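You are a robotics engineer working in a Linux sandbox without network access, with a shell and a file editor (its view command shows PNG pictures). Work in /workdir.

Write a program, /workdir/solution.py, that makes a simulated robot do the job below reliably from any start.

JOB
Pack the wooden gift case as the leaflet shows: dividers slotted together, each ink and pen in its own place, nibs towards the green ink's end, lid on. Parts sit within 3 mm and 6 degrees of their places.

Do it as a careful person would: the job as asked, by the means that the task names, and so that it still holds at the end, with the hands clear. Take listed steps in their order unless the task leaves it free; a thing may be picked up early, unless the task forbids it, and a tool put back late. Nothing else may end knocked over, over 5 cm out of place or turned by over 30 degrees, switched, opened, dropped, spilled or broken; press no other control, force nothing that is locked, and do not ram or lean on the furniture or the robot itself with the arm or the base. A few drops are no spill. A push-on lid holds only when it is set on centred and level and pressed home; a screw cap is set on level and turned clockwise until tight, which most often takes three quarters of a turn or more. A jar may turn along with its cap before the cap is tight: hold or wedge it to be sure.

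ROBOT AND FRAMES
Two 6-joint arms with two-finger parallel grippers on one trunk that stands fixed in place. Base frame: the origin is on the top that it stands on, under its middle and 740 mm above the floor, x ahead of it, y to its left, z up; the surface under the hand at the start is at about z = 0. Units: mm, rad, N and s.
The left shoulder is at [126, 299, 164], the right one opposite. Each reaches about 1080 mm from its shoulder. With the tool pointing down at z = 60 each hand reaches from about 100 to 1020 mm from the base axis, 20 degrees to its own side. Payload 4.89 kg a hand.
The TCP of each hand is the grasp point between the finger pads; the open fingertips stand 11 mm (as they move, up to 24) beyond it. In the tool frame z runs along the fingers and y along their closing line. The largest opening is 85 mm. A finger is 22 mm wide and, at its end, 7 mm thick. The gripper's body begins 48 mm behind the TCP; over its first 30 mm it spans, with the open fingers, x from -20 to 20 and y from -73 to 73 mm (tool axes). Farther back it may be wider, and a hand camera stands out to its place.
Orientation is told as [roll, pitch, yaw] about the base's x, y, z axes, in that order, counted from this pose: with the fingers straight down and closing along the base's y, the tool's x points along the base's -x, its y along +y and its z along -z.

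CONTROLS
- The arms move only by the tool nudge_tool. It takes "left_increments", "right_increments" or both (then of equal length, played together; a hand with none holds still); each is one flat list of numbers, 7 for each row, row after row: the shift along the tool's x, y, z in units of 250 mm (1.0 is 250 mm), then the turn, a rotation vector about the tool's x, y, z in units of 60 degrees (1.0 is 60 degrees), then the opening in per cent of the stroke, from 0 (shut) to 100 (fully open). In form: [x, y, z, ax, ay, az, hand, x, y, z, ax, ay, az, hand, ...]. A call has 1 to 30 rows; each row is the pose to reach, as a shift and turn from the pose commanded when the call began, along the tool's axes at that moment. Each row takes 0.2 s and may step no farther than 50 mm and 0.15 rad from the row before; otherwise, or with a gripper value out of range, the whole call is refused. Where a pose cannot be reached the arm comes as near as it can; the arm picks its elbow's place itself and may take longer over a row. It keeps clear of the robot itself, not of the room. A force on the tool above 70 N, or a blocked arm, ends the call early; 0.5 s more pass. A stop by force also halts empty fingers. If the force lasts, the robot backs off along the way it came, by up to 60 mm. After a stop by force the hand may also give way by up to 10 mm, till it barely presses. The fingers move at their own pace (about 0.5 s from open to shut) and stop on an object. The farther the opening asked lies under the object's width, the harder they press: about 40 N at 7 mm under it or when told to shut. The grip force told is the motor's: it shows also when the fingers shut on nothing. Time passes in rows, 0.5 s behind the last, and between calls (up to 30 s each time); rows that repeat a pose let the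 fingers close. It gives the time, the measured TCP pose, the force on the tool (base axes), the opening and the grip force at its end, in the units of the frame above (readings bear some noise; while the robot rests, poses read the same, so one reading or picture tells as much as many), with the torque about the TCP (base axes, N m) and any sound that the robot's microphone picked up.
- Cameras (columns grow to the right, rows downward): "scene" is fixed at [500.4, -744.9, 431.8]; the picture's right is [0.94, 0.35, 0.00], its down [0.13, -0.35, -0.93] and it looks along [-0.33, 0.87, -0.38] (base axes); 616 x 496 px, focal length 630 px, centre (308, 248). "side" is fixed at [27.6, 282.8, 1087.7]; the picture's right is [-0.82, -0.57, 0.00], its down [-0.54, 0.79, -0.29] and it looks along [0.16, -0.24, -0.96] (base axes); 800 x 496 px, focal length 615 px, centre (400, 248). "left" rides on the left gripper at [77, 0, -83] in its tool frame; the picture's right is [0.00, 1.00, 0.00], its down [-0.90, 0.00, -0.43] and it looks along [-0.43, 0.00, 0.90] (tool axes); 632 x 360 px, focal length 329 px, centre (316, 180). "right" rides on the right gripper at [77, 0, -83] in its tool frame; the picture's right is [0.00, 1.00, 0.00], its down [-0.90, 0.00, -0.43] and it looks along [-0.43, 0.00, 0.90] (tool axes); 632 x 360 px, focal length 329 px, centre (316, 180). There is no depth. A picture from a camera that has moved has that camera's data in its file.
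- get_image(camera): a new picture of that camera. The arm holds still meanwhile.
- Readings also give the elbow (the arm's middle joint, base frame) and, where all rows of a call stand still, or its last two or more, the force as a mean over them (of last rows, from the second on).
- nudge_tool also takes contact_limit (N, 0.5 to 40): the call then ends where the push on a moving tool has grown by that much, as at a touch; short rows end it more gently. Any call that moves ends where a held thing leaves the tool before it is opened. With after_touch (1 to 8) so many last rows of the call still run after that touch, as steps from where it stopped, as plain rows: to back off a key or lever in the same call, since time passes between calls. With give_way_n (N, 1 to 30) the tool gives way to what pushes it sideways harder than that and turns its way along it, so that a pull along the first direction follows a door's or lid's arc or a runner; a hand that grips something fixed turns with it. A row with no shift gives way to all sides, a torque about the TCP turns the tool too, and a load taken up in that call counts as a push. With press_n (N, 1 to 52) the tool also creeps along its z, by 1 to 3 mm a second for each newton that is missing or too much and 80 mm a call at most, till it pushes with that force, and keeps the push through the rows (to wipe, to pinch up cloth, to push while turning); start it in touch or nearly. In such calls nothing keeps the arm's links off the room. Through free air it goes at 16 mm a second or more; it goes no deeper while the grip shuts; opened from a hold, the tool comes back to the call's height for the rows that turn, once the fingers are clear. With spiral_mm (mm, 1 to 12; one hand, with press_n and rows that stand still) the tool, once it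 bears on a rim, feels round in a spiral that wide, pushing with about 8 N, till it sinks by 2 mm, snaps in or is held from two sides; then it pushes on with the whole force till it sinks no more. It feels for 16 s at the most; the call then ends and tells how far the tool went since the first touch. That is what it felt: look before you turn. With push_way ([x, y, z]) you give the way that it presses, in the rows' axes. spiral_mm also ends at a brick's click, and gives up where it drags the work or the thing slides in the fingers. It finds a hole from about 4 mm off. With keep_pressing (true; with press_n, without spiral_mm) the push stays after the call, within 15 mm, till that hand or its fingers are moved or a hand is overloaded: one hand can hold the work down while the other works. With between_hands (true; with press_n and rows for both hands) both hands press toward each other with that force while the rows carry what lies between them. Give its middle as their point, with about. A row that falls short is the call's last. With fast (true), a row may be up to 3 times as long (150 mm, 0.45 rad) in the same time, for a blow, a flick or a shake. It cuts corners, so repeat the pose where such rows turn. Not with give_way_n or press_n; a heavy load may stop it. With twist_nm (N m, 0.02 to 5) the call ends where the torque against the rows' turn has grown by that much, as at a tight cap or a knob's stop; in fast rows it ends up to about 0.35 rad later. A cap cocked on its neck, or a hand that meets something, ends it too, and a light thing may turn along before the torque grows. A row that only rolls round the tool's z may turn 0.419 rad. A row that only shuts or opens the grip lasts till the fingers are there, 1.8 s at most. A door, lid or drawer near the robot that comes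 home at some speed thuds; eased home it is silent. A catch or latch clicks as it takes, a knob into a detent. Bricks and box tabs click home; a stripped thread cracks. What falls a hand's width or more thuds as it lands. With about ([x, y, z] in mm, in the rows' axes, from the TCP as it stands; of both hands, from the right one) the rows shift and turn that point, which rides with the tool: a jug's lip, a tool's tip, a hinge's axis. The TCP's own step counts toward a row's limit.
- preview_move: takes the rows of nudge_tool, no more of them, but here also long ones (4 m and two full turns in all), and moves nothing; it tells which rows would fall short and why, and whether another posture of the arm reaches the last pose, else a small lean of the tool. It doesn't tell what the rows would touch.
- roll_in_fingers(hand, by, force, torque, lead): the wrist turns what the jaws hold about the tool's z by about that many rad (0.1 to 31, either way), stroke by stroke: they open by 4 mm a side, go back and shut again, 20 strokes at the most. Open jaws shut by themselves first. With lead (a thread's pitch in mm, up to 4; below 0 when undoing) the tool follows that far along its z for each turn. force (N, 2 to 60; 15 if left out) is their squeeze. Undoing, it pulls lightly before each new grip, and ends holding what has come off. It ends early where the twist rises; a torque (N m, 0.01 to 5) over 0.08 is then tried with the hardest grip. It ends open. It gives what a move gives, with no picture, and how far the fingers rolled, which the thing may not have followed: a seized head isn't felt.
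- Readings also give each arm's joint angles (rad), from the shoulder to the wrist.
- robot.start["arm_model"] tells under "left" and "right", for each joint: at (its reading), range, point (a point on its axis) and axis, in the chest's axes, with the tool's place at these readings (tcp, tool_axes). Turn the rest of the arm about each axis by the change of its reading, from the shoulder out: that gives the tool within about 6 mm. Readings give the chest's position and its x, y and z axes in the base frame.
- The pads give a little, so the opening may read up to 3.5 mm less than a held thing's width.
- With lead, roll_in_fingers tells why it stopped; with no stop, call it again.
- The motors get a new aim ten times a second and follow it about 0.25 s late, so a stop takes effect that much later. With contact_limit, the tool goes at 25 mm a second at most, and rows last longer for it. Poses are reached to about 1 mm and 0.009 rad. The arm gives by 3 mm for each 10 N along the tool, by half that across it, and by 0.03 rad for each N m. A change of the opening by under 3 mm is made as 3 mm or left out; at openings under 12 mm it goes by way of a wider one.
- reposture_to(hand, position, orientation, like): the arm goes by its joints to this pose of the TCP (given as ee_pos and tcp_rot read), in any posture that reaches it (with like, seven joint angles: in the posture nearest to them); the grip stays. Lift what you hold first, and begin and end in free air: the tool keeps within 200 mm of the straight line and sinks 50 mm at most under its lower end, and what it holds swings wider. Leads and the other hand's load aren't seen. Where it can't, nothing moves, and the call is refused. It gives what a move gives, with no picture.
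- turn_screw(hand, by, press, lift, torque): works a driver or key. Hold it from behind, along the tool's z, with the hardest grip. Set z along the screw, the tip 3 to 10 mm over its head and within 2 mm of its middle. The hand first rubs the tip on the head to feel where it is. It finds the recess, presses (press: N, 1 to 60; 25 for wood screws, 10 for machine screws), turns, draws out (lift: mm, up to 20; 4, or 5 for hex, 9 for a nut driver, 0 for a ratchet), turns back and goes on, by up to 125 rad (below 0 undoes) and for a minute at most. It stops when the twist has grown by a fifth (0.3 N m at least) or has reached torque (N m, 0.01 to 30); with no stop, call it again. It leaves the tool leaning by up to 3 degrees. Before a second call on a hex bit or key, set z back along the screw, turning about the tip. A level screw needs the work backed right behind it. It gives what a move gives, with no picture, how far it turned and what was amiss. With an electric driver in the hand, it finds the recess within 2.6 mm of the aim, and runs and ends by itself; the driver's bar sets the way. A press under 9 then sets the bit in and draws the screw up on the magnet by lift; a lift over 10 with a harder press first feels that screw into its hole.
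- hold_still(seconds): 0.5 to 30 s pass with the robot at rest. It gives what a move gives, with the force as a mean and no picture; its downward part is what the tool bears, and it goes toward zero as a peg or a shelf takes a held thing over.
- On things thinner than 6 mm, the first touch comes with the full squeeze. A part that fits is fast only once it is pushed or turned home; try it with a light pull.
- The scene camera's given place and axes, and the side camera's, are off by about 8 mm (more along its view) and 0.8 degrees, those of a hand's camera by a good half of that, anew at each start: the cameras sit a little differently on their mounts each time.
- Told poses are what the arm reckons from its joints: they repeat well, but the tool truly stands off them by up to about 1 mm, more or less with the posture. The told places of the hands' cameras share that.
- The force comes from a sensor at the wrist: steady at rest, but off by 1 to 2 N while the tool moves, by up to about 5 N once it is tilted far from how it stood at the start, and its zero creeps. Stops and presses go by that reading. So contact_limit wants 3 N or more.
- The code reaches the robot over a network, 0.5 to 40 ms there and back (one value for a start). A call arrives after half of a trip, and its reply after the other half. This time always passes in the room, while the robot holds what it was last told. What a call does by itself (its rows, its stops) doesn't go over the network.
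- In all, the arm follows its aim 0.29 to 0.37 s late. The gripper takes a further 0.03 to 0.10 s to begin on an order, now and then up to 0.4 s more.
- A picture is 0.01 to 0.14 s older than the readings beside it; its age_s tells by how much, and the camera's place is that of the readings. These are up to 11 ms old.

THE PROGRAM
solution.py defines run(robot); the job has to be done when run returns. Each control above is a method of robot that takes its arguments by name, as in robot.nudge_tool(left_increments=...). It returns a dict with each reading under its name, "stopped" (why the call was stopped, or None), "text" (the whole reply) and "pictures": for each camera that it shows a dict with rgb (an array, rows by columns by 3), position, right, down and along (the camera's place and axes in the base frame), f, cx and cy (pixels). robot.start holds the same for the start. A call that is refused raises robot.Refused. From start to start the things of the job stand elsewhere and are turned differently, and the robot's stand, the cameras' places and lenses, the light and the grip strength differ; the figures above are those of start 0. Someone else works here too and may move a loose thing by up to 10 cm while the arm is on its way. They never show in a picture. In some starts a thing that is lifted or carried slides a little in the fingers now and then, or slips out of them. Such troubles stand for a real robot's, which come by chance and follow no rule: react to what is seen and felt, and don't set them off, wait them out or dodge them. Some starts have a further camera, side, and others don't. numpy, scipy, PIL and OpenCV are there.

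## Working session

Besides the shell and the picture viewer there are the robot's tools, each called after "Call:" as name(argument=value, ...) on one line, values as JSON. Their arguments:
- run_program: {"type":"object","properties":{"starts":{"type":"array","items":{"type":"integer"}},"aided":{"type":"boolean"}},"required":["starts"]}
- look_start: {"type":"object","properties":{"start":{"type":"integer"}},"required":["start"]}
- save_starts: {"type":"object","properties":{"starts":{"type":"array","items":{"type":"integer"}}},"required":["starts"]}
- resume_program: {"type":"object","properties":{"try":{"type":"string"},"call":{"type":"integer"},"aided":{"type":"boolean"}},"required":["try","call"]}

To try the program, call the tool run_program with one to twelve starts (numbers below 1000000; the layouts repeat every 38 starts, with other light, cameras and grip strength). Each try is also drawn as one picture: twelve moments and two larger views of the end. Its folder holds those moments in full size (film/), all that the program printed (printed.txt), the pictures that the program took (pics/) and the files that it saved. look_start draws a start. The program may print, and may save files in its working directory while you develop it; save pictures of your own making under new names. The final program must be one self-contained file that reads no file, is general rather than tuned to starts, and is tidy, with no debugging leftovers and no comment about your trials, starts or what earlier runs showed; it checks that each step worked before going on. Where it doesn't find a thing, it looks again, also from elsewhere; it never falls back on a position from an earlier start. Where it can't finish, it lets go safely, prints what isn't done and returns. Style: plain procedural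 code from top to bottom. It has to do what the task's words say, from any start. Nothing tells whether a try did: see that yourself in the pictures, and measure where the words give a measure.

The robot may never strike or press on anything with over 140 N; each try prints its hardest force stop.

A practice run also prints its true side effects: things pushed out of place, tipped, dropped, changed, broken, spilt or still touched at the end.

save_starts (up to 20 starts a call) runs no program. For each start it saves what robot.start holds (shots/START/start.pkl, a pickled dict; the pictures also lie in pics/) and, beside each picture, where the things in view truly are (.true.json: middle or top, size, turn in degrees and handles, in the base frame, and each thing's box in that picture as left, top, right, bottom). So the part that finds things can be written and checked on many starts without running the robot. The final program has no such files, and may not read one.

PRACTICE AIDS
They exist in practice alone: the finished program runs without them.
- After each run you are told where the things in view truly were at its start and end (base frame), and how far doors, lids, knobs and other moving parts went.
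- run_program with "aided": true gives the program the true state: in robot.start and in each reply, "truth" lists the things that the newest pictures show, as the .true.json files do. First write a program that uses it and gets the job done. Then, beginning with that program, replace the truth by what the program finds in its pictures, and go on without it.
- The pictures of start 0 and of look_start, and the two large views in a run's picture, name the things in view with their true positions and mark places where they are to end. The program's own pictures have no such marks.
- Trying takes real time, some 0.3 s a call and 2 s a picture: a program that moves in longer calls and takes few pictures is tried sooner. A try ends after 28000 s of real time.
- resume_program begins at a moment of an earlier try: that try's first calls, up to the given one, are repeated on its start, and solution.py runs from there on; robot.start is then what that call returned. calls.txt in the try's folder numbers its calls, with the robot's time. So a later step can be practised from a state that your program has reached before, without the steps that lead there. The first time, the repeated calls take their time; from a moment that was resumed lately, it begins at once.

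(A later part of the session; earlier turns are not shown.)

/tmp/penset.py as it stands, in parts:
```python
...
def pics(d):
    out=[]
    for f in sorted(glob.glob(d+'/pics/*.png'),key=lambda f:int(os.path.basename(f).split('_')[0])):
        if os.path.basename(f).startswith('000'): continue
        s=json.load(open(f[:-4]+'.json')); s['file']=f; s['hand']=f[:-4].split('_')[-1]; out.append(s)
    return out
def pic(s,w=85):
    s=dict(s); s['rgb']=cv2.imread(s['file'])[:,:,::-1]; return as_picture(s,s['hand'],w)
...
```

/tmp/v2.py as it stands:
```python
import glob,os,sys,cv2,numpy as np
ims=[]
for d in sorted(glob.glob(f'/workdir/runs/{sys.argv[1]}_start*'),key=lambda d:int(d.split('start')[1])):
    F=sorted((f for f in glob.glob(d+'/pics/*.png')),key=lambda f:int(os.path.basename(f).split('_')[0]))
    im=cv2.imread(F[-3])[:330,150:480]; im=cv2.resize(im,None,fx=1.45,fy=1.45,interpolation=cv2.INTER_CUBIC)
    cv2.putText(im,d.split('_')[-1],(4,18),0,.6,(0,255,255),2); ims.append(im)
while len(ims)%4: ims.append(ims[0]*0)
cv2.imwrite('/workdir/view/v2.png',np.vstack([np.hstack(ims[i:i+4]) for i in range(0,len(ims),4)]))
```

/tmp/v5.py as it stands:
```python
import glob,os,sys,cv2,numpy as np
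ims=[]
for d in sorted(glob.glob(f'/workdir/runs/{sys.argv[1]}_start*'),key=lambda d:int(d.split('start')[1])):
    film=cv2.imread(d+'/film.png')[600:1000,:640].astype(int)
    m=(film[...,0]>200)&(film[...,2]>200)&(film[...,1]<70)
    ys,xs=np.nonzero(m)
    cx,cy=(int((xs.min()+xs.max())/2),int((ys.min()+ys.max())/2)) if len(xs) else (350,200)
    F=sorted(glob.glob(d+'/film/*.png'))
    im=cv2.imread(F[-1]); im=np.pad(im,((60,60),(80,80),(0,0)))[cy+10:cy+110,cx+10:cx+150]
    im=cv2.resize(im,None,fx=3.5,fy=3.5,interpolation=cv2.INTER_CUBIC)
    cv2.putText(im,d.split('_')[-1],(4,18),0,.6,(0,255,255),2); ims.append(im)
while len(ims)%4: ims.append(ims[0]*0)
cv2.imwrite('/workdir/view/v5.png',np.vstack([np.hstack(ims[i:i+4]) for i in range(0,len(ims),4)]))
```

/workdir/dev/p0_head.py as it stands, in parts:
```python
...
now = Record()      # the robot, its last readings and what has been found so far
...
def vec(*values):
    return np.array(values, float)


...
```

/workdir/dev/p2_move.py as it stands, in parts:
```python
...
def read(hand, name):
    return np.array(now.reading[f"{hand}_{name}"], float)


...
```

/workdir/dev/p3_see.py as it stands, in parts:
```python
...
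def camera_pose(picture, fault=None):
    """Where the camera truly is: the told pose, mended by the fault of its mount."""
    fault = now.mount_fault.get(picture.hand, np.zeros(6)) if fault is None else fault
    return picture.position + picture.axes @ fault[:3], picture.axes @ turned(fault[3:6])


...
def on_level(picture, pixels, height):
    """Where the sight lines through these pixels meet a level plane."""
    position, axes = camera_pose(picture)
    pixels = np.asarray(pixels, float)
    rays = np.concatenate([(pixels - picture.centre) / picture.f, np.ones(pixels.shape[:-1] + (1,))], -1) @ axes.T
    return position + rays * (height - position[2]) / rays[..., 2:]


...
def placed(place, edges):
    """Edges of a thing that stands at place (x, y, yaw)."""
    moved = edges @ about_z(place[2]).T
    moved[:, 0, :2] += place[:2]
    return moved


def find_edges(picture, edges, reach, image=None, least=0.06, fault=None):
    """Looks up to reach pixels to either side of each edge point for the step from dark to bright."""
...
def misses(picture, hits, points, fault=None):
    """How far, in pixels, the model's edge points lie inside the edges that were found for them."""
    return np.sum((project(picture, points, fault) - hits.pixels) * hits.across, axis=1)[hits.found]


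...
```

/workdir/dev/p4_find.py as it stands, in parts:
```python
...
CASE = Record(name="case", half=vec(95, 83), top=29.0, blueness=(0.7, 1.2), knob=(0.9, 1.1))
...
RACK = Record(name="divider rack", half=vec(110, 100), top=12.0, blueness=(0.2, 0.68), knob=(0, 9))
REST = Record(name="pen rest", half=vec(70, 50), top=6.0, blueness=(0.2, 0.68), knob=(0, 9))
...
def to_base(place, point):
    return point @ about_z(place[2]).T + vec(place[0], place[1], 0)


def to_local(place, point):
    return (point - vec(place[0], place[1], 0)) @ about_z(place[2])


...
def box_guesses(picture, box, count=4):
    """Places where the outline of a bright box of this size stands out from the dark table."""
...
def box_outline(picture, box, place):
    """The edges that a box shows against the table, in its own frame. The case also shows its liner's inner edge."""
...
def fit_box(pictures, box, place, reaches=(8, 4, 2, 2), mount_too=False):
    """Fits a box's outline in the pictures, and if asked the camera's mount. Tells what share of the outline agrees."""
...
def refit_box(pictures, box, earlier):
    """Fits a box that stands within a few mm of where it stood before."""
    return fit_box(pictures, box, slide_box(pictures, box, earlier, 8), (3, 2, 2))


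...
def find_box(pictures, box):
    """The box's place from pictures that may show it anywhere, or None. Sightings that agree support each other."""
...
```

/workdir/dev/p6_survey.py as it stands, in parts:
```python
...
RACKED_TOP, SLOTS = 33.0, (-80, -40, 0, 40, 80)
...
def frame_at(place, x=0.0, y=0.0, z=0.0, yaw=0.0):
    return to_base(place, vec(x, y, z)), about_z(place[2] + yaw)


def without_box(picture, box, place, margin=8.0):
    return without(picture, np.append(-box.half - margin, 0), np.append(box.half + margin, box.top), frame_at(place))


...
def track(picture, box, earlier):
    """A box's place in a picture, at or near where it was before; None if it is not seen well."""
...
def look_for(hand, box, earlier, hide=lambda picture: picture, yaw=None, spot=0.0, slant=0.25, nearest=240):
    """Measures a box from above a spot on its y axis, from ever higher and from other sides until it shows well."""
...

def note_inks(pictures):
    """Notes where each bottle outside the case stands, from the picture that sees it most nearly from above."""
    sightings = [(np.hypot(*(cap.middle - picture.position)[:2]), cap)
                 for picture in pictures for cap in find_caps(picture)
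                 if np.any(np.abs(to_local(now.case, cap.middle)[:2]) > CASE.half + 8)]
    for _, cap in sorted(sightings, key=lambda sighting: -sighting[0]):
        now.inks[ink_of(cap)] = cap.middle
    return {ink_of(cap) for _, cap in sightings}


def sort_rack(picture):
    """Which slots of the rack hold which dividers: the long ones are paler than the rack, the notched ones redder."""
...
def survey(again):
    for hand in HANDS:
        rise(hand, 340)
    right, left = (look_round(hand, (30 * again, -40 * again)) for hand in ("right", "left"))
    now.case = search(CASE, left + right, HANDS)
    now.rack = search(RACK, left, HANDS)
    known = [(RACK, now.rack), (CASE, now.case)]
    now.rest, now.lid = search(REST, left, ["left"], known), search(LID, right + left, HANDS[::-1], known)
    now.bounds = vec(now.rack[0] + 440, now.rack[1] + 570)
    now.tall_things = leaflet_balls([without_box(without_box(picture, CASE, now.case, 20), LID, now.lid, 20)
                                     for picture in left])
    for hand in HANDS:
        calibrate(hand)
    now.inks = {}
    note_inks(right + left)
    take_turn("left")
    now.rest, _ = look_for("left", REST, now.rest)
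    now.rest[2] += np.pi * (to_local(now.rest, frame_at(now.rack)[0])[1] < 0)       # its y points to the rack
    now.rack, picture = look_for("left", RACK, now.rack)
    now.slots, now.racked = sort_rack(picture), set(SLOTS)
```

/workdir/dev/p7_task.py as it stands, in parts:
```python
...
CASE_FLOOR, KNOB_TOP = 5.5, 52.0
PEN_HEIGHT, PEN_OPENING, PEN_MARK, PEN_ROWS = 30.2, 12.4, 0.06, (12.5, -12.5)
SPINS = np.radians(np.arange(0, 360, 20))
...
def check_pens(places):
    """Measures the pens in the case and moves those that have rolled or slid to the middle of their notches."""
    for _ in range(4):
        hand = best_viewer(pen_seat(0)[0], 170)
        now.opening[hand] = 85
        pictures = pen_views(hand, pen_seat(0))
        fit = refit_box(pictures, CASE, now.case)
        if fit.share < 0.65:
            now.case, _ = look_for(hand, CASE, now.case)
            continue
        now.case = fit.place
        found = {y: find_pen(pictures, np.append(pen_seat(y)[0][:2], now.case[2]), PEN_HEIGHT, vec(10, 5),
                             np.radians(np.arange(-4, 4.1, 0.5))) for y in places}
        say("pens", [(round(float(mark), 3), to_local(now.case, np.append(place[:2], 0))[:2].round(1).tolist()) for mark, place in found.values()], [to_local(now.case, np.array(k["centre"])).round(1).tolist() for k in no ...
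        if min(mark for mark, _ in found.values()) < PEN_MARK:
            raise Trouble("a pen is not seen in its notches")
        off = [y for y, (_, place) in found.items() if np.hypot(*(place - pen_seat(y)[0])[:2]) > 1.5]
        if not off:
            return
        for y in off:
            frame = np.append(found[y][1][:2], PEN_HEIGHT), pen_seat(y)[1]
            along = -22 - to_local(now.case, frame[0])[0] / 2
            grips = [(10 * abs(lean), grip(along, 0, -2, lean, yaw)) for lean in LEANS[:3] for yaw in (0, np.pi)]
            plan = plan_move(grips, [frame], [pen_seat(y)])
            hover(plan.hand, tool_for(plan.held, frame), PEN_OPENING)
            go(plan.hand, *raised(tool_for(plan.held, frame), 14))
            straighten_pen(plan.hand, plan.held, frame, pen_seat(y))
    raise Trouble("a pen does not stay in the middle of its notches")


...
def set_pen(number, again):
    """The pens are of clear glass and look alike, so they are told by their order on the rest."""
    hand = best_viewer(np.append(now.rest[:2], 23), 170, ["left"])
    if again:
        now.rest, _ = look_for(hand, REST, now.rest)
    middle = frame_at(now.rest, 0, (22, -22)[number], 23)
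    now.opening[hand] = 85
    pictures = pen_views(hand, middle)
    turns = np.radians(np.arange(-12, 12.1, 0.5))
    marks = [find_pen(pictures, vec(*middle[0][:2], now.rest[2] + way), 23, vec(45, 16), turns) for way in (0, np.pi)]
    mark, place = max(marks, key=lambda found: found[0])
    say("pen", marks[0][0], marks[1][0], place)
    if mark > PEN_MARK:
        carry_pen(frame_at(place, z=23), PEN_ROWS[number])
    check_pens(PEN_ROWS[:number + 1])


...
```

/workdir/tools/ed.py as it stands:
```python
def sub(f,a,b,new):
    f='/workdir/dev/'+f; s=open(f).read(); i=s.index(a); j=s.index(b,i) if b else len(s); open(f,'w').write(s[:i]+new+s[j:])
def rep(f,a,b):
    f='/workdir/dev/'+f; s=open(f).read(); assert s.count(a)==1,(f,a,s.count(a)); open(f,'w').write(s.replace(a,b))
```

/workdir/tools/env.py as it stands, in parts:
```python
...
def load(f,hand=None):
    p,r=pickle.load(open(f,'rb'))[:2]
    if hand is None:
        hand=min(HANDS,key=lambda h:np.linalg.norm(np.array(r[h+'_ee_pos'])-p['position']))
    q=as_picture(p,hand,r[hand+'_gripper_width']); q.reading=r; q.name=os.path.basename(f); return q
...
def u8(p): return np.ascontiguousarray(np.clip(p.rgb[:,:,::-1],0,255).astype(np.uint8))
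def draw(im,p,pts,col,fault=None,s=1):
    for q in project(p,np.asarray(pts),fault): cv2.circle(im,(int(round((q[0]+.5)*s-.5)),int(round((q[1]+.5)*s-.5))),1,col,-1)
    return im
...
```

View /workdir/view/a.png

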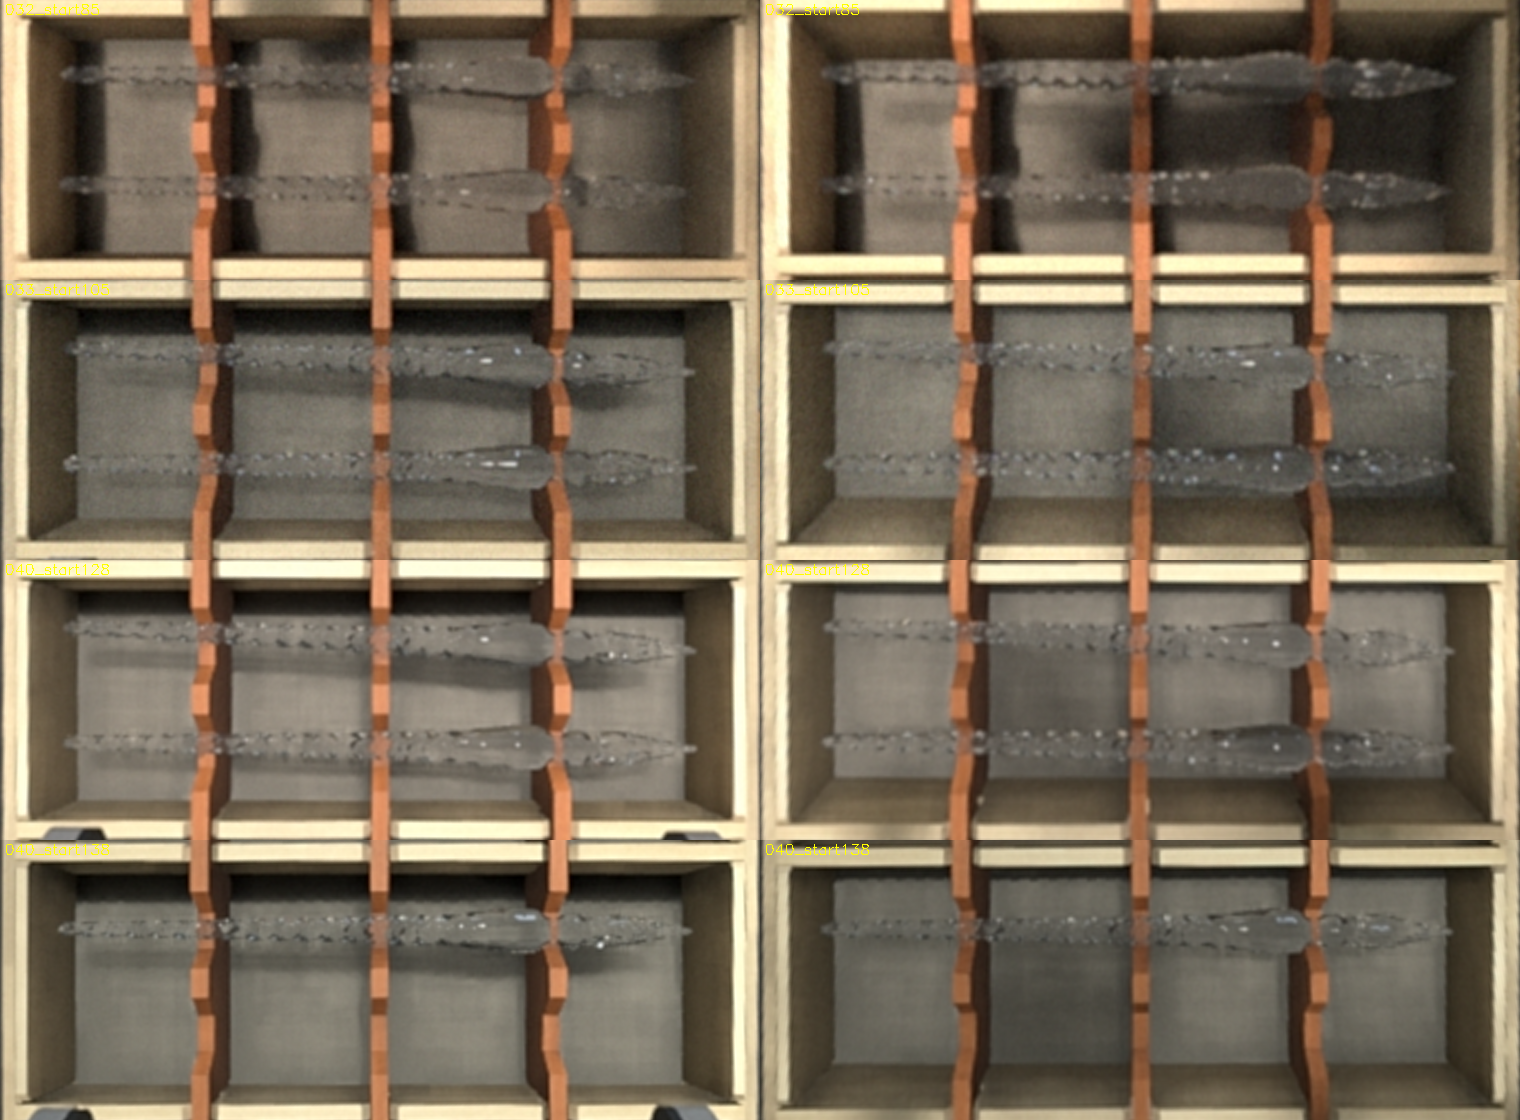

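```bash
cd /workdir && python3 - <<'EOF'
import sys; sys.path.insert(0,'tools')
from ed import rep
rep('dev/p7_task.py','PEN_HEIGHT, PEN_OPENING, PEN_MARK, PEN_ROWS = 30.2, 12.4, 0.06, (12.5, -12.5)','PEN_HEIGHT, PEN_OPENING, PEN_ROWS = 30.2, 12.4, (12.5, -12.5)\nMARK_ON_REST, MARK_IN_CASE = 0.06, 0.032        # the least match that counts as a pen')
rep('dev/p7_task.py','found.values()) < PEN_MARK:','found.values()) < MARK_IN_CASE:')
rep('dev/p7_task.py','if mark > PEN_MARK:','if mark > MARK_ON_REST:')
EOF
cat runs/040_start114/printed.txt; ls runs/040_start114/pics | grep png | sort -n | head -100 | tr '\n' ' '
```

```text
finding the things: the pen rest is not where it was
finding the things: the pen rest is not where it was
The case is packed and closed.
000_left.png 000_right.png 000_scene.png 000_side.png 008_right.png 012_right.png 015_right.png 018_right.png 022_right.png 028_left.png 031_left.png 034_left.png 038_left.png 042_left.png 045_left.png 049_left.png 052_left.png 056_left.png 059_left.png 062_left.png 066_left.png 073_right.png 076_right.png 080_right.png 084_right.png 087_right.png 090_right.png 094_right.png 097_right.png 106_left.png 109_left.png 112_left.png 116_left.png 124_right.png 127_right.png 131_right.png 134_right.png 137_right.png 143_left.png 146_left.png 150_left.png 153_left.png 157_left.png 160_left.png 163_left.png 167_left.png 170_left.png 173_left.png 176_left.png 180_left.png 187_right.png 190_right.png 193_right.png 197_right.png 200_right.png 203_right.png 206_right.png 209_right.png 217_left.png 220_left.png 223_left.png 226_left.png 234_right.png 237_right.png 241_right.png 244_right.png 247_right.png 252_left.png 256_left.png 259_left.png 262_left.png 265_left.png 269_left.png 272_left.png 275_left.png 278_left.png 281_left.png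 284_left.png 288_left.png 294_right.png 297_right.png 301_right.png 304_right.png 307_right.png 310_right.png 313_right.png 316_right.png 323_left.png 326_left.png 329_left.png 333_left.png 336_left.png 339_left.png 350_left.png 357_left.png 368_left.png 380_left.png 387_left.png 398_left.png 408_left.png Traceback (most recent call last):
  File "<stdin>", line 3, in <module>
  File "/workdir/tools/ed.py", line 4, in rep
    f='/workdir/dev/'+f; s=open(f).read(); assert s.count(a)==1,(f,a,s.count(a)); open(f,'w').write(s.replace(a,b))
                           ~~~~^^^
FileNotFoundError: [Errno 2] No such file or directory: '/workdir/dev/dev/p7_task.py'
```

```bash
cd /workdir && python3 - <<'EOF'
import sys; sys.path.insert(0,'tools')
from ed import rep
rep('p7_task.py','PEN_HEIGHT, PEN_OPENING, PEN_MARK, PEN_ROWS = 30.2, 12.4, 0.06, (12.5, -12.5)','PEN_HEIGHT, PEN_OPENING, PEN_ROWS = 30.2, 12.4, (12.5, -12.5)\nMARK_ON_REST, MARK_IN_CASE = 0.06, 0.032        # the least match that counts as a pen')
rep('p7_task.py','found.values()) < PEN_MARK:','found.values()) < MARK_IN_CASE:')
rep('p7_task.py','if mark > PEN_MARK:','if mark > MARK_ON_REST:')
import cv2,numpy as np
ims=[]
for n in (28,31,34,38,106,109,112,116,217,220,323,326):
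    im=cv2.imread(f'runs/040_start114/pics/{n:03d}_left.png'); im=cv2.resize(im,None,fx=.75,fy=.75,interpolation=cv2.INTER_AREA)
    cv2.putText(im,str(n),(4,16),0,.6,(0,255,255),2); ims.append(im)
cv2.imwrite('view/a.png',np.vstack([np.hstack(ims[i:i+4]) for i in range(0,12,4)]))
EOF
```

```text
(no output)
```

View /workdir/view/a.png

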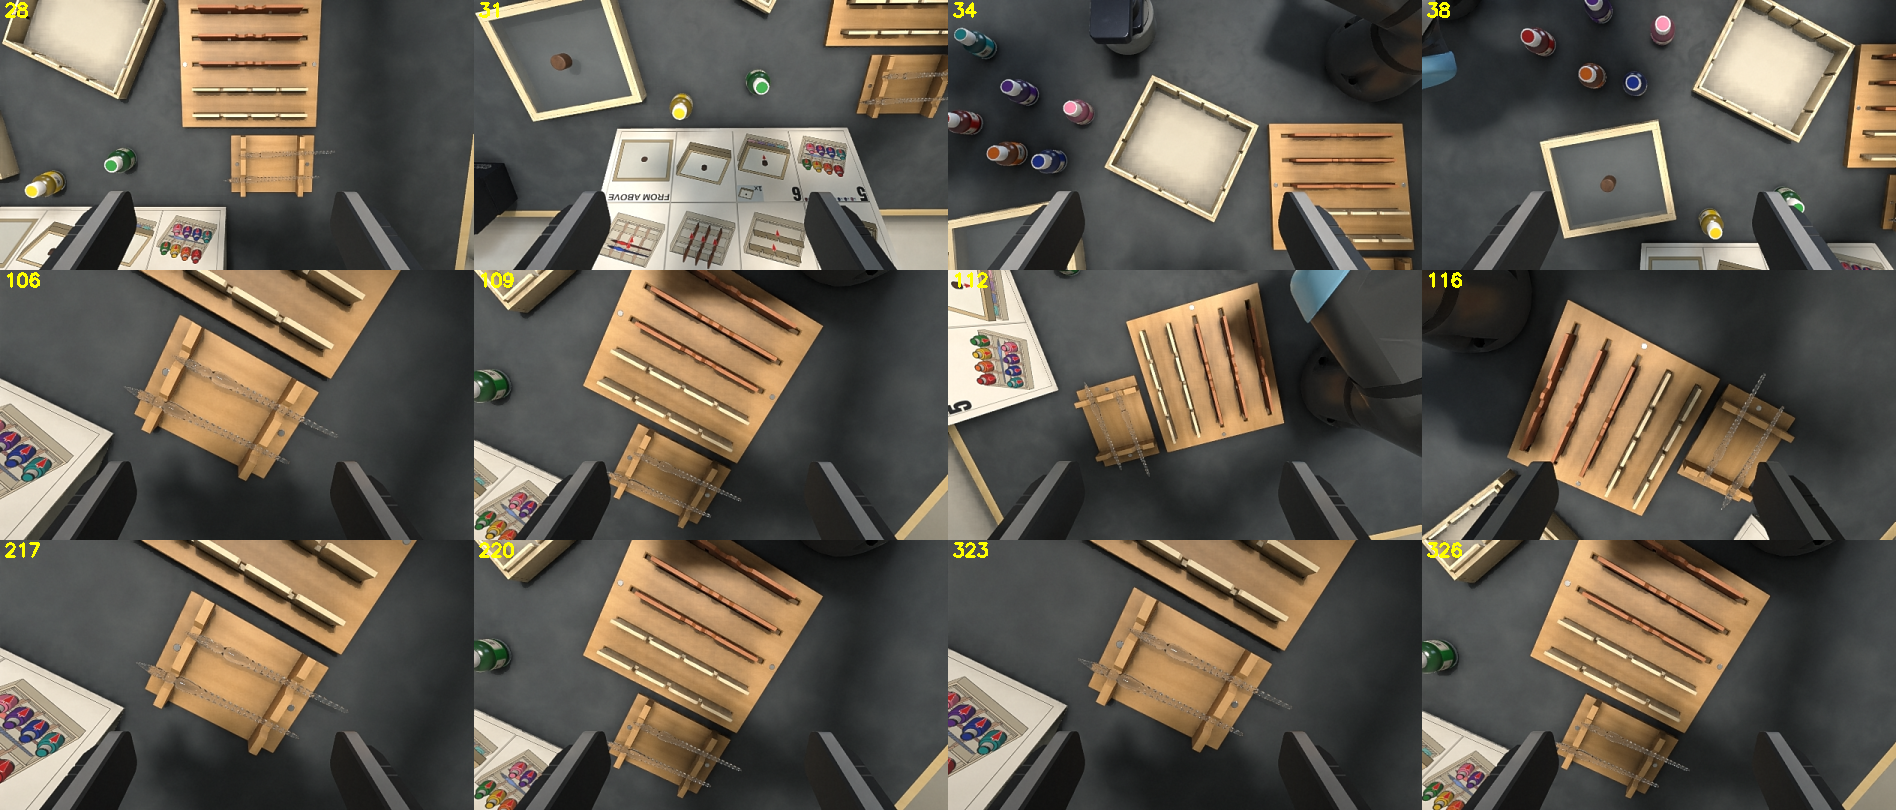

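```bash
cd /workdir && cat > /tmp/rest1.py <<'EOF'
exec(open('/tmp/penset.py').read().split("if __name__")[0])
R={r[0]['d']:r for r in pickle.load(open('/tmp/penset.pk','rb')) if r}
R3={r[0]['d']:r for r in pickle.load(open('/tmp/penset3.pk','rb')) if r}
d='/workdir/runs/040_start114'
P={int(os.path.basename(s['file']).split('_')[0]):s for s in pics(d)}
now.mount_fault={'left':R3[d][0]['fault']}
print(now.mount_fault, [(e['place'],e['share']) for e in R3[d]])
place=R3[d][0]['place']
ims=[]
for n in (106,109,112,116,217,323,326,329,333,336):
    A=pic(P[n])
    fit=refit_box([A],REST,place)
    print(n,'centre',on_level(A,A.centre,6).round(1),'fit',fit.place.round(2),round(fit.share,2),round(fit.cover,2))
    for g in box_guesses(A,REST):
        f=refit_box([A],REST,fit_box([A],REST,g).place); print('    guess',f.place.round(2),round(f.share,2),round(f.cover,2))
    if n in (106,323):
        im=cv2.resize(u8(A),None,fx=1.5,fy=1.5,interpolation=cv2.INTER_CUBIC)
        draw(im,A,placed(fit.place,box_outline(A,REST,fit.place))[:,0],(0,255,0),s=1.5); ims.append(im)
cv2.imwrite('view/a.png',np.hstack(ims))
EOF
python3 /tmp/rest1.py
```

```text
{'left': array([-5.09377580e-02, -1.97413867e+00,  1.19375560e+01,  9.24143012e-05,
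       -3.59572497e-03, -4.87890498e-03])} [(array([440.68051905, 388.24909263,   1.57488755]), np.float64(0.6825938566552902)), (array([440.85634701, 387.90228749,   1.57507132]), np.float64(0.6266666666666667))]
106 centre [437.6 398.7   6. ] fit [441.17 388.73   1.57] 0.65 0.65
    guess [441.17 388.73   1.57] 0.64 0.64
    guess [430.38 393.77   0.  ] 0.42 0.42
    guess [368.45 389.6    1.55] 0.39 0.31
    guess [325.78 390.35   1.57] 0.91 0.5
109 centre [323.8 389.9   6. ] fit [441.25 388.77   1.57] 0.6 0.54
    guess [245.02 410.12   0.  ] 0.51 0.51
    guess [441.26 388.78   1.57] 0.6 0.54
    guess [308.98 410.31   0.  ] 0.53 0.53
    guess [309.38 286.14   0.  ] 0.51 0.51
112 centre [326.7 388.4   6. ] fit [441.72 389.63   1.57] 0.64 0.64
    guess [441.72 389.63   1.57] 0.64 0.64
    guess [225.41 391.55   1.57] 0.51 0.51
    guess [308.07 411.8    0.  ] 0.55 0.55
    guess [308.42 288.83   0.  ] 0.51 0.51
116 centre [322.8 394.2   6. ] fit [438.8  389.71   1.58] 0.6 0.51
    guess [440.68 389.7    1.58] 0.75 0.64
    guess [221.86 388.1    1.57] 0.5 0.5
    guess [241.74 408.16   0.  ] 0.51 0.51
    guess [3.0746e+02 4.0843e+02 1.0000e-02] 0.47 0.47
217 centre [438.1 388.    6. ] fit [441.35 388.81   1.57] 0.67 0.67
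    guess [441.36 388.33   1.57] 0.61 0.61
    guess [4.2754e+02 3.7195e+02 1.6000e-01] 0.13 0.0
    guess [368.69 389.83   1.54] 0.38 0.31
    guess [325.98 390.76   1.57] 0.88 0.5
323 centre [438.5 393.    6. ] fit [441.17 388.6    1.57] 0.69 0.69
    guess [441.17 388.6    1.57] 0.69 0.69
    guess [419.76 407.89   0.  ] 0.39 0.39
    guess [368.44 389.44   1.54] 0.41 0.33
    guess [325.72 390.38   1.57] 0.91 0.5
326 centre [323.4 390.5   6. ] fit [441.16 388.74   1.57] 0.59 0.53
    guess [245.15 410.07   0.  ] 0.51 0.51
    guess [441.16 388.74   1.57] 0.59 0.53
    guess [308.87 410.25   0.  ] 0.51 0.51
    guess [309.36 286.27   0.  ] 0.51 0.51
329 centre [325.5 389.6   6. ] fit [442.01 389.88   1.57] 0.65 0.65
    guess [442.01 389.88   1.57] 0.65 0.65
    guess [308.29 411.97   0.  ] 0.55 0.55
    guess [242.99 411.76   0.  ] 0.53 0.53
    guess [308.68 289.     0.  ] 0.5 0.5
333 centre [438.6 391.4   6. ] fit [438.54 389.54   1.57] 0.87 0.87
    guess [438.53 389.54   1.57] 0.87 0.87
    guess [3.0456e+02 4.0839e+02 1.0000e-02] 0.47 0.47
    guess [239.55 284.03   0.  ] 0.6 0.57
    guess [304.8  284.08   3.14] 0.42 0.36
336 centre [275.  349.7   6. ] fit [438.55 389.17   1.57] 0.53 0.35
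    guess [307.71 284.8    0.  ] 0.55 0.55
    guess [307.34 410.52   0.  ] 0.51 0.51
    guess [327.62 304.89   1.57] 0.5 0.5
    guess [327.37 390.6    1.57] 0.5 0.5
```

View /workdir/view/a.png

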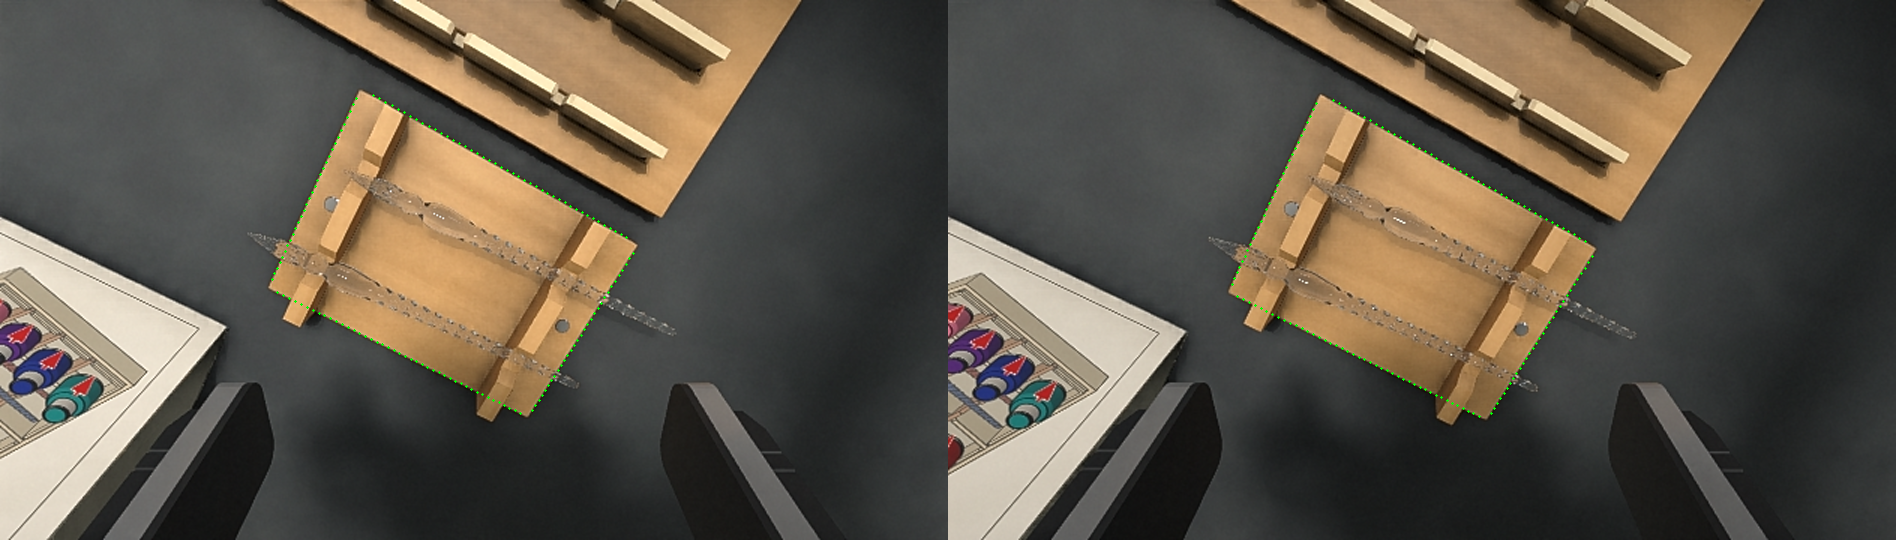

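```bash
cd /workdir && python3 - <<'EOF'
import sys; sys.path.insert(0,'tools')
from ed import rep
rep('p6_survey.py','''    now.rest, _ = look_for("left", REST, now.rest)
    now.rest[2] += np.pi * (to_local(now.rest, frame_at(now.rack)[0])[1] < 0)       # its y points to the rack
    now.rack, picture = look_for("left", RACK, now.rack)
    now.slots, now.racked = sort_rack(picture), set(SLOTS)
''','''    now.rack, picture = look_for("left", RACK, now.rack)
    now.slots, now.racked = sort_rack(picture), set(SLOTS)
    measure_rest("left")
    now.rest[2] += np.pi * (to_local(now.rest, frame_at(now.rack)[0])[1] < 0)       # its y points to the rack
''')
rep('p6_survey.py','''def note_inks(pictures):''','''def measure_rest(hand):
    """Measures the pen rest with the rack masked out, since a corner of the rack looks much like it."""
    now.rest, _ = look_for(hand, REST, now.rest, lambda picture: without_box(picture, RACK, now.rack, 4))


def note_inks(pictures):''')
rep('p7_task.py','''        now.rest, _ = look_for(hand, REST, now.rest)
''','''        measure_rest(hand)
''')
EOF
cat > /tmp/rest2.py <<'EOF'
exec(open('/tmp/penset.py').read().split("if __name__")[0])
R3={r[0]['d']:r for r in pickle.load(open('/tmp/penset3.pk','rb')) if r}
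def work(d):
    P=[s for s in pics(d) if s['hand']=='left']
    e=max(R3[d],key=lambda e:e['share']); place=e['place']; now.mount_fault={'left':e['fault']}
    out=[]
    for s,nx in zip(P,P[1:]):
        t=np.array(s['position'])+240*np.array(s['along'])
        if np.linalg.norm(t-[place[0],place[1],6])<25 and abs(t[2]-6)<4:
            A=pic(s); rack=None
            for q in P[:4]:
                rack=find_box([pic(q)],RACK)
                if rack is not None: break
            e0=place+[3,-3,.01]
            a=track(A,REST,e0); M=without_box(A,RACK,rack,4); b=track(M,REST,e0); f=refit_box([M],REST,e0)
            out.append('%s -> %s (%.2f %.2f)'%(None if a is None else (a-place)[:2].round(1),None if b is None else (b-place)[:2].round(1),f.share,f.cover))
            break
    return d[14:],out
if __name__=='__main__':
    with Pool(2) as p:
        for r in p.map(work,sorted(R3)): print(*r)
EOF
time python3 /tmp/rest2.py
```

```text
multiprocessing.pool.RemoteTraceback: 
"""
Traceback (most recent call last):
  File "/tmp/rest2.py", line 15, in work
    a=track(A,REST,e0); M=without_box(A,RACK,rack,4); b=track(M,REST,e0); f=refit_box([M],REST,e0)
                          ~~~~~~~~~~~^^^^^^^^^^^^^^^
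  File "/workdir/dev/p6_survey.py", line 38, in without_box
    return without(picture, np.append(-box.half - margin, 0), np.append(box.half + margin, box.top), frame_at(place))
                                                                                                     ~~~~~~~~^^^^^^^
  File "/workdir/dev/p6_survey.py", line 34, in frame_at
    return to_base(place, vec(x, y, z)), about_z(place[2] + yaw)
           ~~~~~~~^^^^^^^^^^^^^^^^^^^^^
  File "/workdir/dev/p4_find.py", line 26, in to_base
    return point @ about_z(place[2]).T + vec(place[0], place[1], 0)
                           ~~~~~^^^
TypeError: 'NoneType' object is not subscriptable
"""

The above exception was the direct cause of the following exception:

Traceback (most recent call last):
  File "/tmp/rest2.py", line 21, in <module>
    for r in p.map(work,sorted(R3)): print(*r)
             ~~~~~^^^^^^^^^^^^^^^^^
TypeError: 'NoneType' object is not subscriptable

real	0m8.262s
user	0m15.489s
sys	0m0.220s
```

```bash
cd /workdir && cat > /tmp/rest2.py <<'EOF'
exec(open('/tmp/penset.py').read().split("if __name__")[0])
R3={r[0]['d']:r for r in pickle.load(open('/tmp/penset3.pk','rb')) if r}
def work(d):
    A=pics(d); P=[]
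    started=False
    for s in A:
        if s['hand']=='left': P.append(s); started=True
        elif started: break
    hi=[pic(s) for s in P if s['position'][2]>420]; lo=[pic(s) for s in P if s['position'][2]<=420]
    now.mount_fault={}
    case=find_box(hi,CASE); rack=find_box(hi,RACK)
    if case is None or rack is None: return d[14:],'skip'
    fit=fit_box(lo,CASE,case,(10,6,3,2,2),mount_too=True); now.mount_fault={'left':fit.fault}
    e=max(R3[d],key=lambda e:e['share']); place=e['place']
    L=[s for s in A if s['hand']=='left'][len(P):]
    for s in L:
        t=np.array(s['position'])+240*np.array(s['along'])
        if np.linalg.norm(t[:2]-rack[:2])<25 and abs(t[2]-12)<4: 
            r=track(pic(s),RACK,rack); rack=rack if r is None else r; break
    out=['cal %.2f z%.1f'%(fit.share,fit.fault[2])]
    for s in L:
        t=np.array(s['position'])+240*np.array(s['along'])
        if np.linalg.norm(t-[place[0],place[1],6])<25 and abs(t[2]-6)<4:
            A=pic(s); e0=np.append(t[:2],place[2])
            a=track(A,REST,e0); M=without_box(A,RACK,rack,4); b=track(M,REST,e0); f=refit_box([M],REST,e0 if b is None else b)
            out.append('%s -> %s (%.2f %.2f)'%(None if a is None else (a-place)[:2].round(1),None if b is None else (b-place)[:2].round(1),f.share,f.cover))
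            break
    return d[14:],out
if __name__=='__main__':
    with Pool(2) as p:
        for r in p.map(work,sorted(R3)): print(*r)
EOF
time python3 /tmp/rest2.py
```

```text
032_start77 ['cal 0.95 z-4.9', '[-0.2  2.3] -> [-0.2  2.3] (0.93 0.93)']
032_start79 ['cal 0.95 z-7.1', '[-0.9  3.1] -> [-0.9  3.1] (0.84 0.84)']
032_start80 ['cal 0.94 z3.6', '[-0.1  0.8] -> [-0.1  0.8] (0.92 0.92)']
032_start81 ['cal 0.95 z-2.9', '[-1.  -1.7] -> [-1.  -1.7] (0.80 0.80)']
032_start82 ['cal 0.90 z-1.1', '[0.6 0.8] -> [0.6 0.8] (0.80 0.80)']
032_start85 ['cal 0.94 z4.7', '[-0.9 -2.3] -> [-0.9 -2.3] (0.93 0.93)']
032_start86 ['cal 0.94 z-1.4', '[-0.5 -0.2] -> [-0.5 -0.2] (0.90 0.90)']
032_start87 ['cal 0.93 z0.7', '[ 0.2 -3. ] -> [ 0.2 -3. ] (0.91 0.91)']
032_start89 ['cal 0.91 z4.3', '[-1.  -0.1] -> [-1.  -0.1] (0.90 0.90)']
032_start91 ['cal 0.95 z-1.0', '[-0.2  2.6] -> [-0.2  2.6] (0.87 0.87)']
032_start92 ['cal 0.93 z10.3', '[-0.4  4.2] -> [-0.4  4.2] (0.92 0.92)']
032_start93 ['cal 0.94 z4.1', '[-0.   0.4] -> [-0.   0.4] (0.91 0.91)']
033_start103 ['cal 0.93 z-1.4', '[-0.  -2.3] -> [-0.  -2.3] (0.92 0.92)']
033_start105 ['cal 0.91 z0.9', '[-0.2 -0.1] -> [-0.2 -0.1] (0.89 0.89)']
033_start107 ['cal 0.94 z-1.2', '[ 1.1 -0.7] -> [ 1.1 -0.7] (0.91 0.91)']
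033_start108 ['cal 0.93 z5.4', '[-1.5  3.4] -> [-1.5  3.4] (0.77 0.77)']
033_start110 ['cal 0.92 z-3.7', '[-0.5 -0.7] -> [-0.5 -0.7] (0.71 0.71)']
033_start111 ['cal 0.92 z16.1', '[-2.7 -4.3] -> [-2.7 -4.3] (0.92 0.92)']
033_start94 ['cal 0.94 z2.0', '[0.8 3.3] -> [0.8 3.3] (0.89 0.89)']
033_start95 ['cal 0.94 z-8.7', '[-0.2  0.3] -> [-0.2  0.3] (0.93 0.93)']
033_start96 ['cal 0.93 z9.4', '[0.9 0. ] -> [0.9 0. ] (0.84 0.84)']
033_start98 ['cal 0.94 z3.8', '[-0.5 -2.7] -> [-0.5 -2.7] (0.92 0.92)']
033_start99 ['cal 0.92 z-10.3', '[-0.6  3.8] -> [-0.6  3.8] (0.91 0.91)']
040_start112 ['cal 0.93 z-3.7', '[-0.3  3.1] -> [-0.3  3.1] (0.91 0.91)']
040_start113 ['cal 0.95 z8.1', '[0.1 3.1] -> [0.1 3.1] (0.87 0.87)']
040_start114 ['cal 0.94 z11.9', '[-116.     4.2] -> None (0.39 0.39)']
040_start116 ['cal 0.90 z-2.6', '[-1.3 -2.4] -> [-1.3 -2.4] (0.92 0.92)']
040_start121 ['cal 0.94 z-3.2', '[-0.9 -0.3] -> [-0.9 -0.3] (0.93 0.93)']
040_start122 ['cal 0.93 z2.3', '[-0.   7.4] -> [-0.   7.4] (0.93 0.93)']
040_start126 ['cal 0.93 z1.6', '[ 0.2 -2.9] -> [ 0.2 -2.9] (0.83 0.83)']
040_start128 ['cal 0.93 z1.7', '[-0.2 -0.2] -> [-0.2 -0.2] (0.92 0.92)']
040_start135 ['cal 0.95 z4.2', '[-0.4 -0. ] -> [-0.4 -0. ] (0.90 0.90)']
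040_start138 ['cal 0.93 z2.8', '[-0.4  0.1] -> [-0.4  0.1] (0.92 0.92)']
040_start139 ['cal 0.93 z-1.3', '[0.4 6.7] -> [0.4 6.7] (0.77 0.77)']
040_start140 ['cal 0.96 z-6.5', '[-0.4  1.5] -> [-0.4  1.5] (0.93 0.93)']
real	0m49.751s
user	1m28.172s
sys	0m0.704s
```

```bash
cd /workdir && cat > /tmp/rest3.py <<'EOF'
exec(open('/tmp/penset.py').read().split("if __name__")[0])
d='/workdir/runs/040_start114'
A=pics(d); P={int(os.path.basename(s['file']).split('_')[0]):s for s in A}
hi=[pic(P[n]) for n in (28,31,34,38)]; lo=[pic(P[n]) for n in (42,45,49,52,56,59,62,66)]
now.mount_fault={}
case=find_box(hi,CASE); fit=fit_box(lo,CASE,case,(10,6,3,2,2),mount_too=True); now.mount_fault={'left':fit.fault}; print(fit.fault)
for n in (106,109,112,116,333):
    p=pic(P[n]); f=fit_box([p],REST,vec(440,389,1.571),(4,2,2)); o=box_outline(p,REST,f.place); h=find_edges(p,placed(f.place,o),3)
    m=np.full(len(o),np.nan); m[h.found]=misses(p,h,to_base(f.place,o[:,0]))
    print(n,f.place.round(2),round(f.share,2),'eye',to_local(f.place,camera_pose(p)[0]).round(0),[ (tuple(b[:2].astype(int).tolist()),float(o[(o[:,2]==b).all(1),0,2][0]),round(float(np.nanmedian(m[(o[:,2]==b).all(1)])),2)) for b in np.unique(o[:,2],axis=0)])
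p=pic(P[106]); cv2.imwrite('view/a.png',cv2.resize(u8(p)[40:300,160:440],None,fx=4,fy=4,interpolation=cv2.INTER_CUBIC))
EOF
python3 /tmp/rest3.py
```

```text
[ 2.14501270e+00 -2.01626965e+00  1.18966811e+01  5.45411943e-04
 -4.59700128e-03 -1.60150567e-03]
106 [440.06 390.36   1.57] 0.65 eye [-16.  53. 227.] [((-1, 0), 6.0, -0.57), ((0, -1), 0.0, -0.82), ((0, 1), 6.0, 0.13), ((1, 0), 6.0, 0.08)]
109 [440.15 390.06   1.57] 0.61 eye [-34. 186. 314.] [((-1, 0), 6.0, -0.14), ((0, -1), 0.0, -2.95), ((0, 1), 6.0, 0.17), ((1, 0), 6.0, 0.05)]
112 [439.94 389.47   1.57] 0.64 eye [-95. 144. 401.] [((-1, 0), 6.0, 0.15), ((0, -1), 0.0, -1.46), ((0, 1), 6.0, 0.16), ((1, 0), 0.0, -0.49)]
116 [440.5  390.36   1.58] 0.63 eye [ 76. 149. 313.] [((-1, 0), 0.0, -0.32), ((0, -1), 0.0, -1.85), ((0, 1), 6.0, -0.12), ((1, 0), 6.0, 0.14)]
333 [440.11 390.58   1.57] 0.87 eye [ 72.  34. 314.] [((-1, 0), 0.0, -0.59), ((0, -1), 6.0, -0.33), ((0, 1), 6.0, 0.07), ((1, 0), 6.0, 0.16)]
```

```bash
cd /workdir && python3 - <<'EOF'
import sys; sys.path.insert(0,'tools')
from ed import rep
rep('p6_survey.py','''lambda picture: without_box(picture, RACK, now.rack, 4))''','''lambda picture: without_box(picture, RACK, now.rack, 4), slant=0.05)''')
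EOF
python3 tools/final.py && diff /tmp/solution_040.py solution.py; python3 /tmp/v2.py 040; python3 /tmp/v5.py 040
```

```text
unused [] dups []
attrs never read []
1904 lines; 0 over 120; say 0
1179a1180,1184
> def measure_rest(hand):
>     """Measures the pen rest with the rack masked out, since a corner of the rack looks much like it."""
>     now.rest, _ = look_for(hand, REST, now.rest, lambda picture: without_box(picture, RACK, now.rack, 4), slant=0.05)
> 
> 
1219,1220d1223
<     now.rest, _ = look_for("left", REST, now.rest)
<     now.rest[2] += np.pi * (to_local(now.rest, frame_at(now.rack)[0])[1] < 0)       # its y points to the rack
1222a1226,1227
>     measure_rest("left")
>     now.rest[2] += np.pi * (to_local(now.rest, frame_at(now.rack)[0])[1] < 0)       # its y points to the rack
1229c1234,1235
< PEN_HEIGHT, PEN_OPENING, PEN_MARK, PEN_ROWS = 30.2, 12.4, 0.06, (12.5, -12.5)
---
> PEN_HEIGHT, PEN_OPENING, PEN_ROWS = 30.2, 12.4, (12.5, -12.5)
> MARK_ON_REST, MARK_IN_CASE = 0.06, 0.032        # the least match that counts as a pen
1409c1415
<         if min(mark for mark, _ in found.values()) < PEN_MARK:
---
>         if min(mark for mark, _ in found.values()) < MARK_IN_CASE:
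1449c1455
<         now.rest, _ = look_for(hand, REST, now.rest)
---
>         measure_rest(hand)
1456c1462
<     if mark > PEN_MARK:
---
>     if mark > MARK_ON_REST:
```

Call:
run_program(starts=[114,128])

```text
start 114: the program ran to its end; ended at 923 s after 600 calls; force stops 0; side effects: none; picture: runs/041_start114/film.png
truly, at the start (base frame, mm): wooden gift case middle [213.0, 96.0, 18.0], turned 64.0 degrees; long divider middle [315.0, 350.0, 19.0], turned -90.0 degrees; long divider middle [355.0, 350.0, 19.0], turned -90.0 degrees; notched divider middle [195.0, 350.0, 19.0], turned -90.0 degrees; notched divider middle [235.0, 350.0, 19.0], turned -90.0 degrees; notched divider middle [275.0, 350.0, 19.0], turned -90.0 degrees; small red ink bottle middle [172.0, -264.0, 26.0], turned -130.0 degrees; small orange ink bottle middle [224.0, -184.0, 26.0], turned -168.0 degrees; small yellow ink bottle middle [471.0, 11.0, 26.0], turned -37.0 degrees; small green ink bottle middle [430.0, 138.0, 26.0], turned 153.0 degrees; small teal ink bottle middle [38.0, -251.0, 26.0], turned -113.0 degrees; small blue ink bottle middle [236.0, -116.0, 26.0], turned 141.0 degrees; small purple ink bottle middle [122.0, -171.0, 26.0], turned 9.0 degrees; small pink ink bottle middle [156.0, -73.0, 26.0], turned 100.0 degrees; blue gift pen middle [418.0, 411.0, 23.0], turned -172.0 degrees; red gift pen middle [460.0, 387.0, 23.0], turned -88.0 degrees
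truly, at the end (base frame, mm): wooden gift case middle [214.0, 102.0, 18.0], turned 64.0 degrees; long divider middle [242.0, 89.0, 20.0], turned 64.0 degrees; long divider middle [185.0, 117.0, 20.0], turned 64.0 degrees; notched divider middle [194.0, 63.0, 20.0], turned -26.0 degrees; notched divider middle [233.0, 143.0, 20.0], turned 154.0 degrees; notched divider middle [214.0, 103.0, 20.0], turned -26.0 degrees; small red ink bottle middle [136.0, 68.0, 31.0], turned 112.0 degrees; small orange ink bottle middle [156.0, 106.0, 31.0], turned -104.0 degrees; small yellow ink bottle middle [175.0, 146.0, 31.0], turned -13.0 degrees; small green ink bottle middle [195.0, 186.0, 31.0], turned -179.0 degrees; small teal ink bottle middle [232.0, 19.0, 31.0], turned -11.0 degrees; small blue ink bottle middle [253.0, 59.0, 31.0], turned 145.0 degrees; small purple ink bottle middle [272.0, 98.0, 31.0], turned 32.0 degrees; small pink ink bottle middle [292.0, 138.0, 31.0], turned 144.0 degrees; blue gift pen middle [202.0, 107.0, 30.0], turned 64.0 degrees; red gift pen middle [224.0, 97.0, 30.0], turned 69.0 degrees
red ink: it slipped out of the fingers
The case is packed and closed.

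start 128: the program ran to its end; ended at 1120 s after 725 calls; force stops 0; side effects: none; picture: runs/041_start128/film.png
truly, at the start (base frame, mm): wooden gift case middle [351.0, 171.0, 18.0], turned -69.0 degrees; long divider middle [365.0, 400.0, 19.0], turned -90.0 degrees; long divider middle [405.0, 400.0, 19.0], turned -90.0 degrees; notched divider middle [245.0, 400.0, 19.0], turned -90.0 degrees; notched divider middle [285.0, 400.0, 19.0], turned -90.0 degrees; notched divider middle [325.0, 400.0, 19.0], turned -90.0 degrees; small red ink bottle middle [305.0, -122.0, 26.0], turned -47.0 degrees; small orange ink bottle middle [385.0, -33.0, 26.0], turned 4.0 degrees; small yellow ink bottle middle [179.0, -9.0, 26.0], turned -77.0 degrees; small green ink bottle middle [256.0, -42.0, 26.0], turned -93.0 degrees; small teal ink bottle middle [298.0, -264.0, 26.0], turned 128.0 degrees; small blue ink bottle middle [80.0, -145.0, 26.0], turned 119.0 degrees; small purple ink bottle middle [281.0, -338.0, 26.0], turned 61.0 degrees; small pink ink bottle middle [194.0, 218.0, 26.0], turned -37.0 degrees; blue gift pen middle [468.0, 440.0, 23.0], turned -90.0 degrees; red gift pen middle [512.0, 440.0, 23.0], turned -90.0 degrees
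truly, at the end (base frame, mm): wooden gift case middle [353.0, 173.0, 18.0], turned -70.0 degrees; long divider middle [383.0, 184.0, 20.0], turned 110.0 degrees; notched divider middle [338.0, 214.0, 20.0], turned 20.0 degrees; small red ink bottle middle [326.0, 93.0, 31.0], turned -18.0 degrees; small orange ink bottle middle [310.0, 135.0, 31.0], turned 14.0 degrees; small yellow ink bottle middle [295.0, 176.0, 31.0], turned -47.0 degrees; small green ink bottle middle [282.0, 217.0, 31.0], turned -44.0 degrees; small teal ink bottle middle [426.0, 129.0, 31.0], turned 177.0 degrees; small blue ink bottle middle [410.0, 171.0, 31.0], turned 108.0 degrees; small purple ink bottle middle [397.0, 211.0, 31.0], turned 91.0 degrees; small pink ink bottle middle [383.0, 253.0, 31.0], turned 12.0 degrees; red gift pen middle [365.0, 176.0, 30.0], turned 107.0 degrees; window lid middle [354.0, 172.0, 56.0], turned -70.0 degrees
long divider 2: it does not go down into its grooves
long divider 2: it does not go down into its grooves
long divider 2: it does not go down into its grooves
The case is packed and closed.
```

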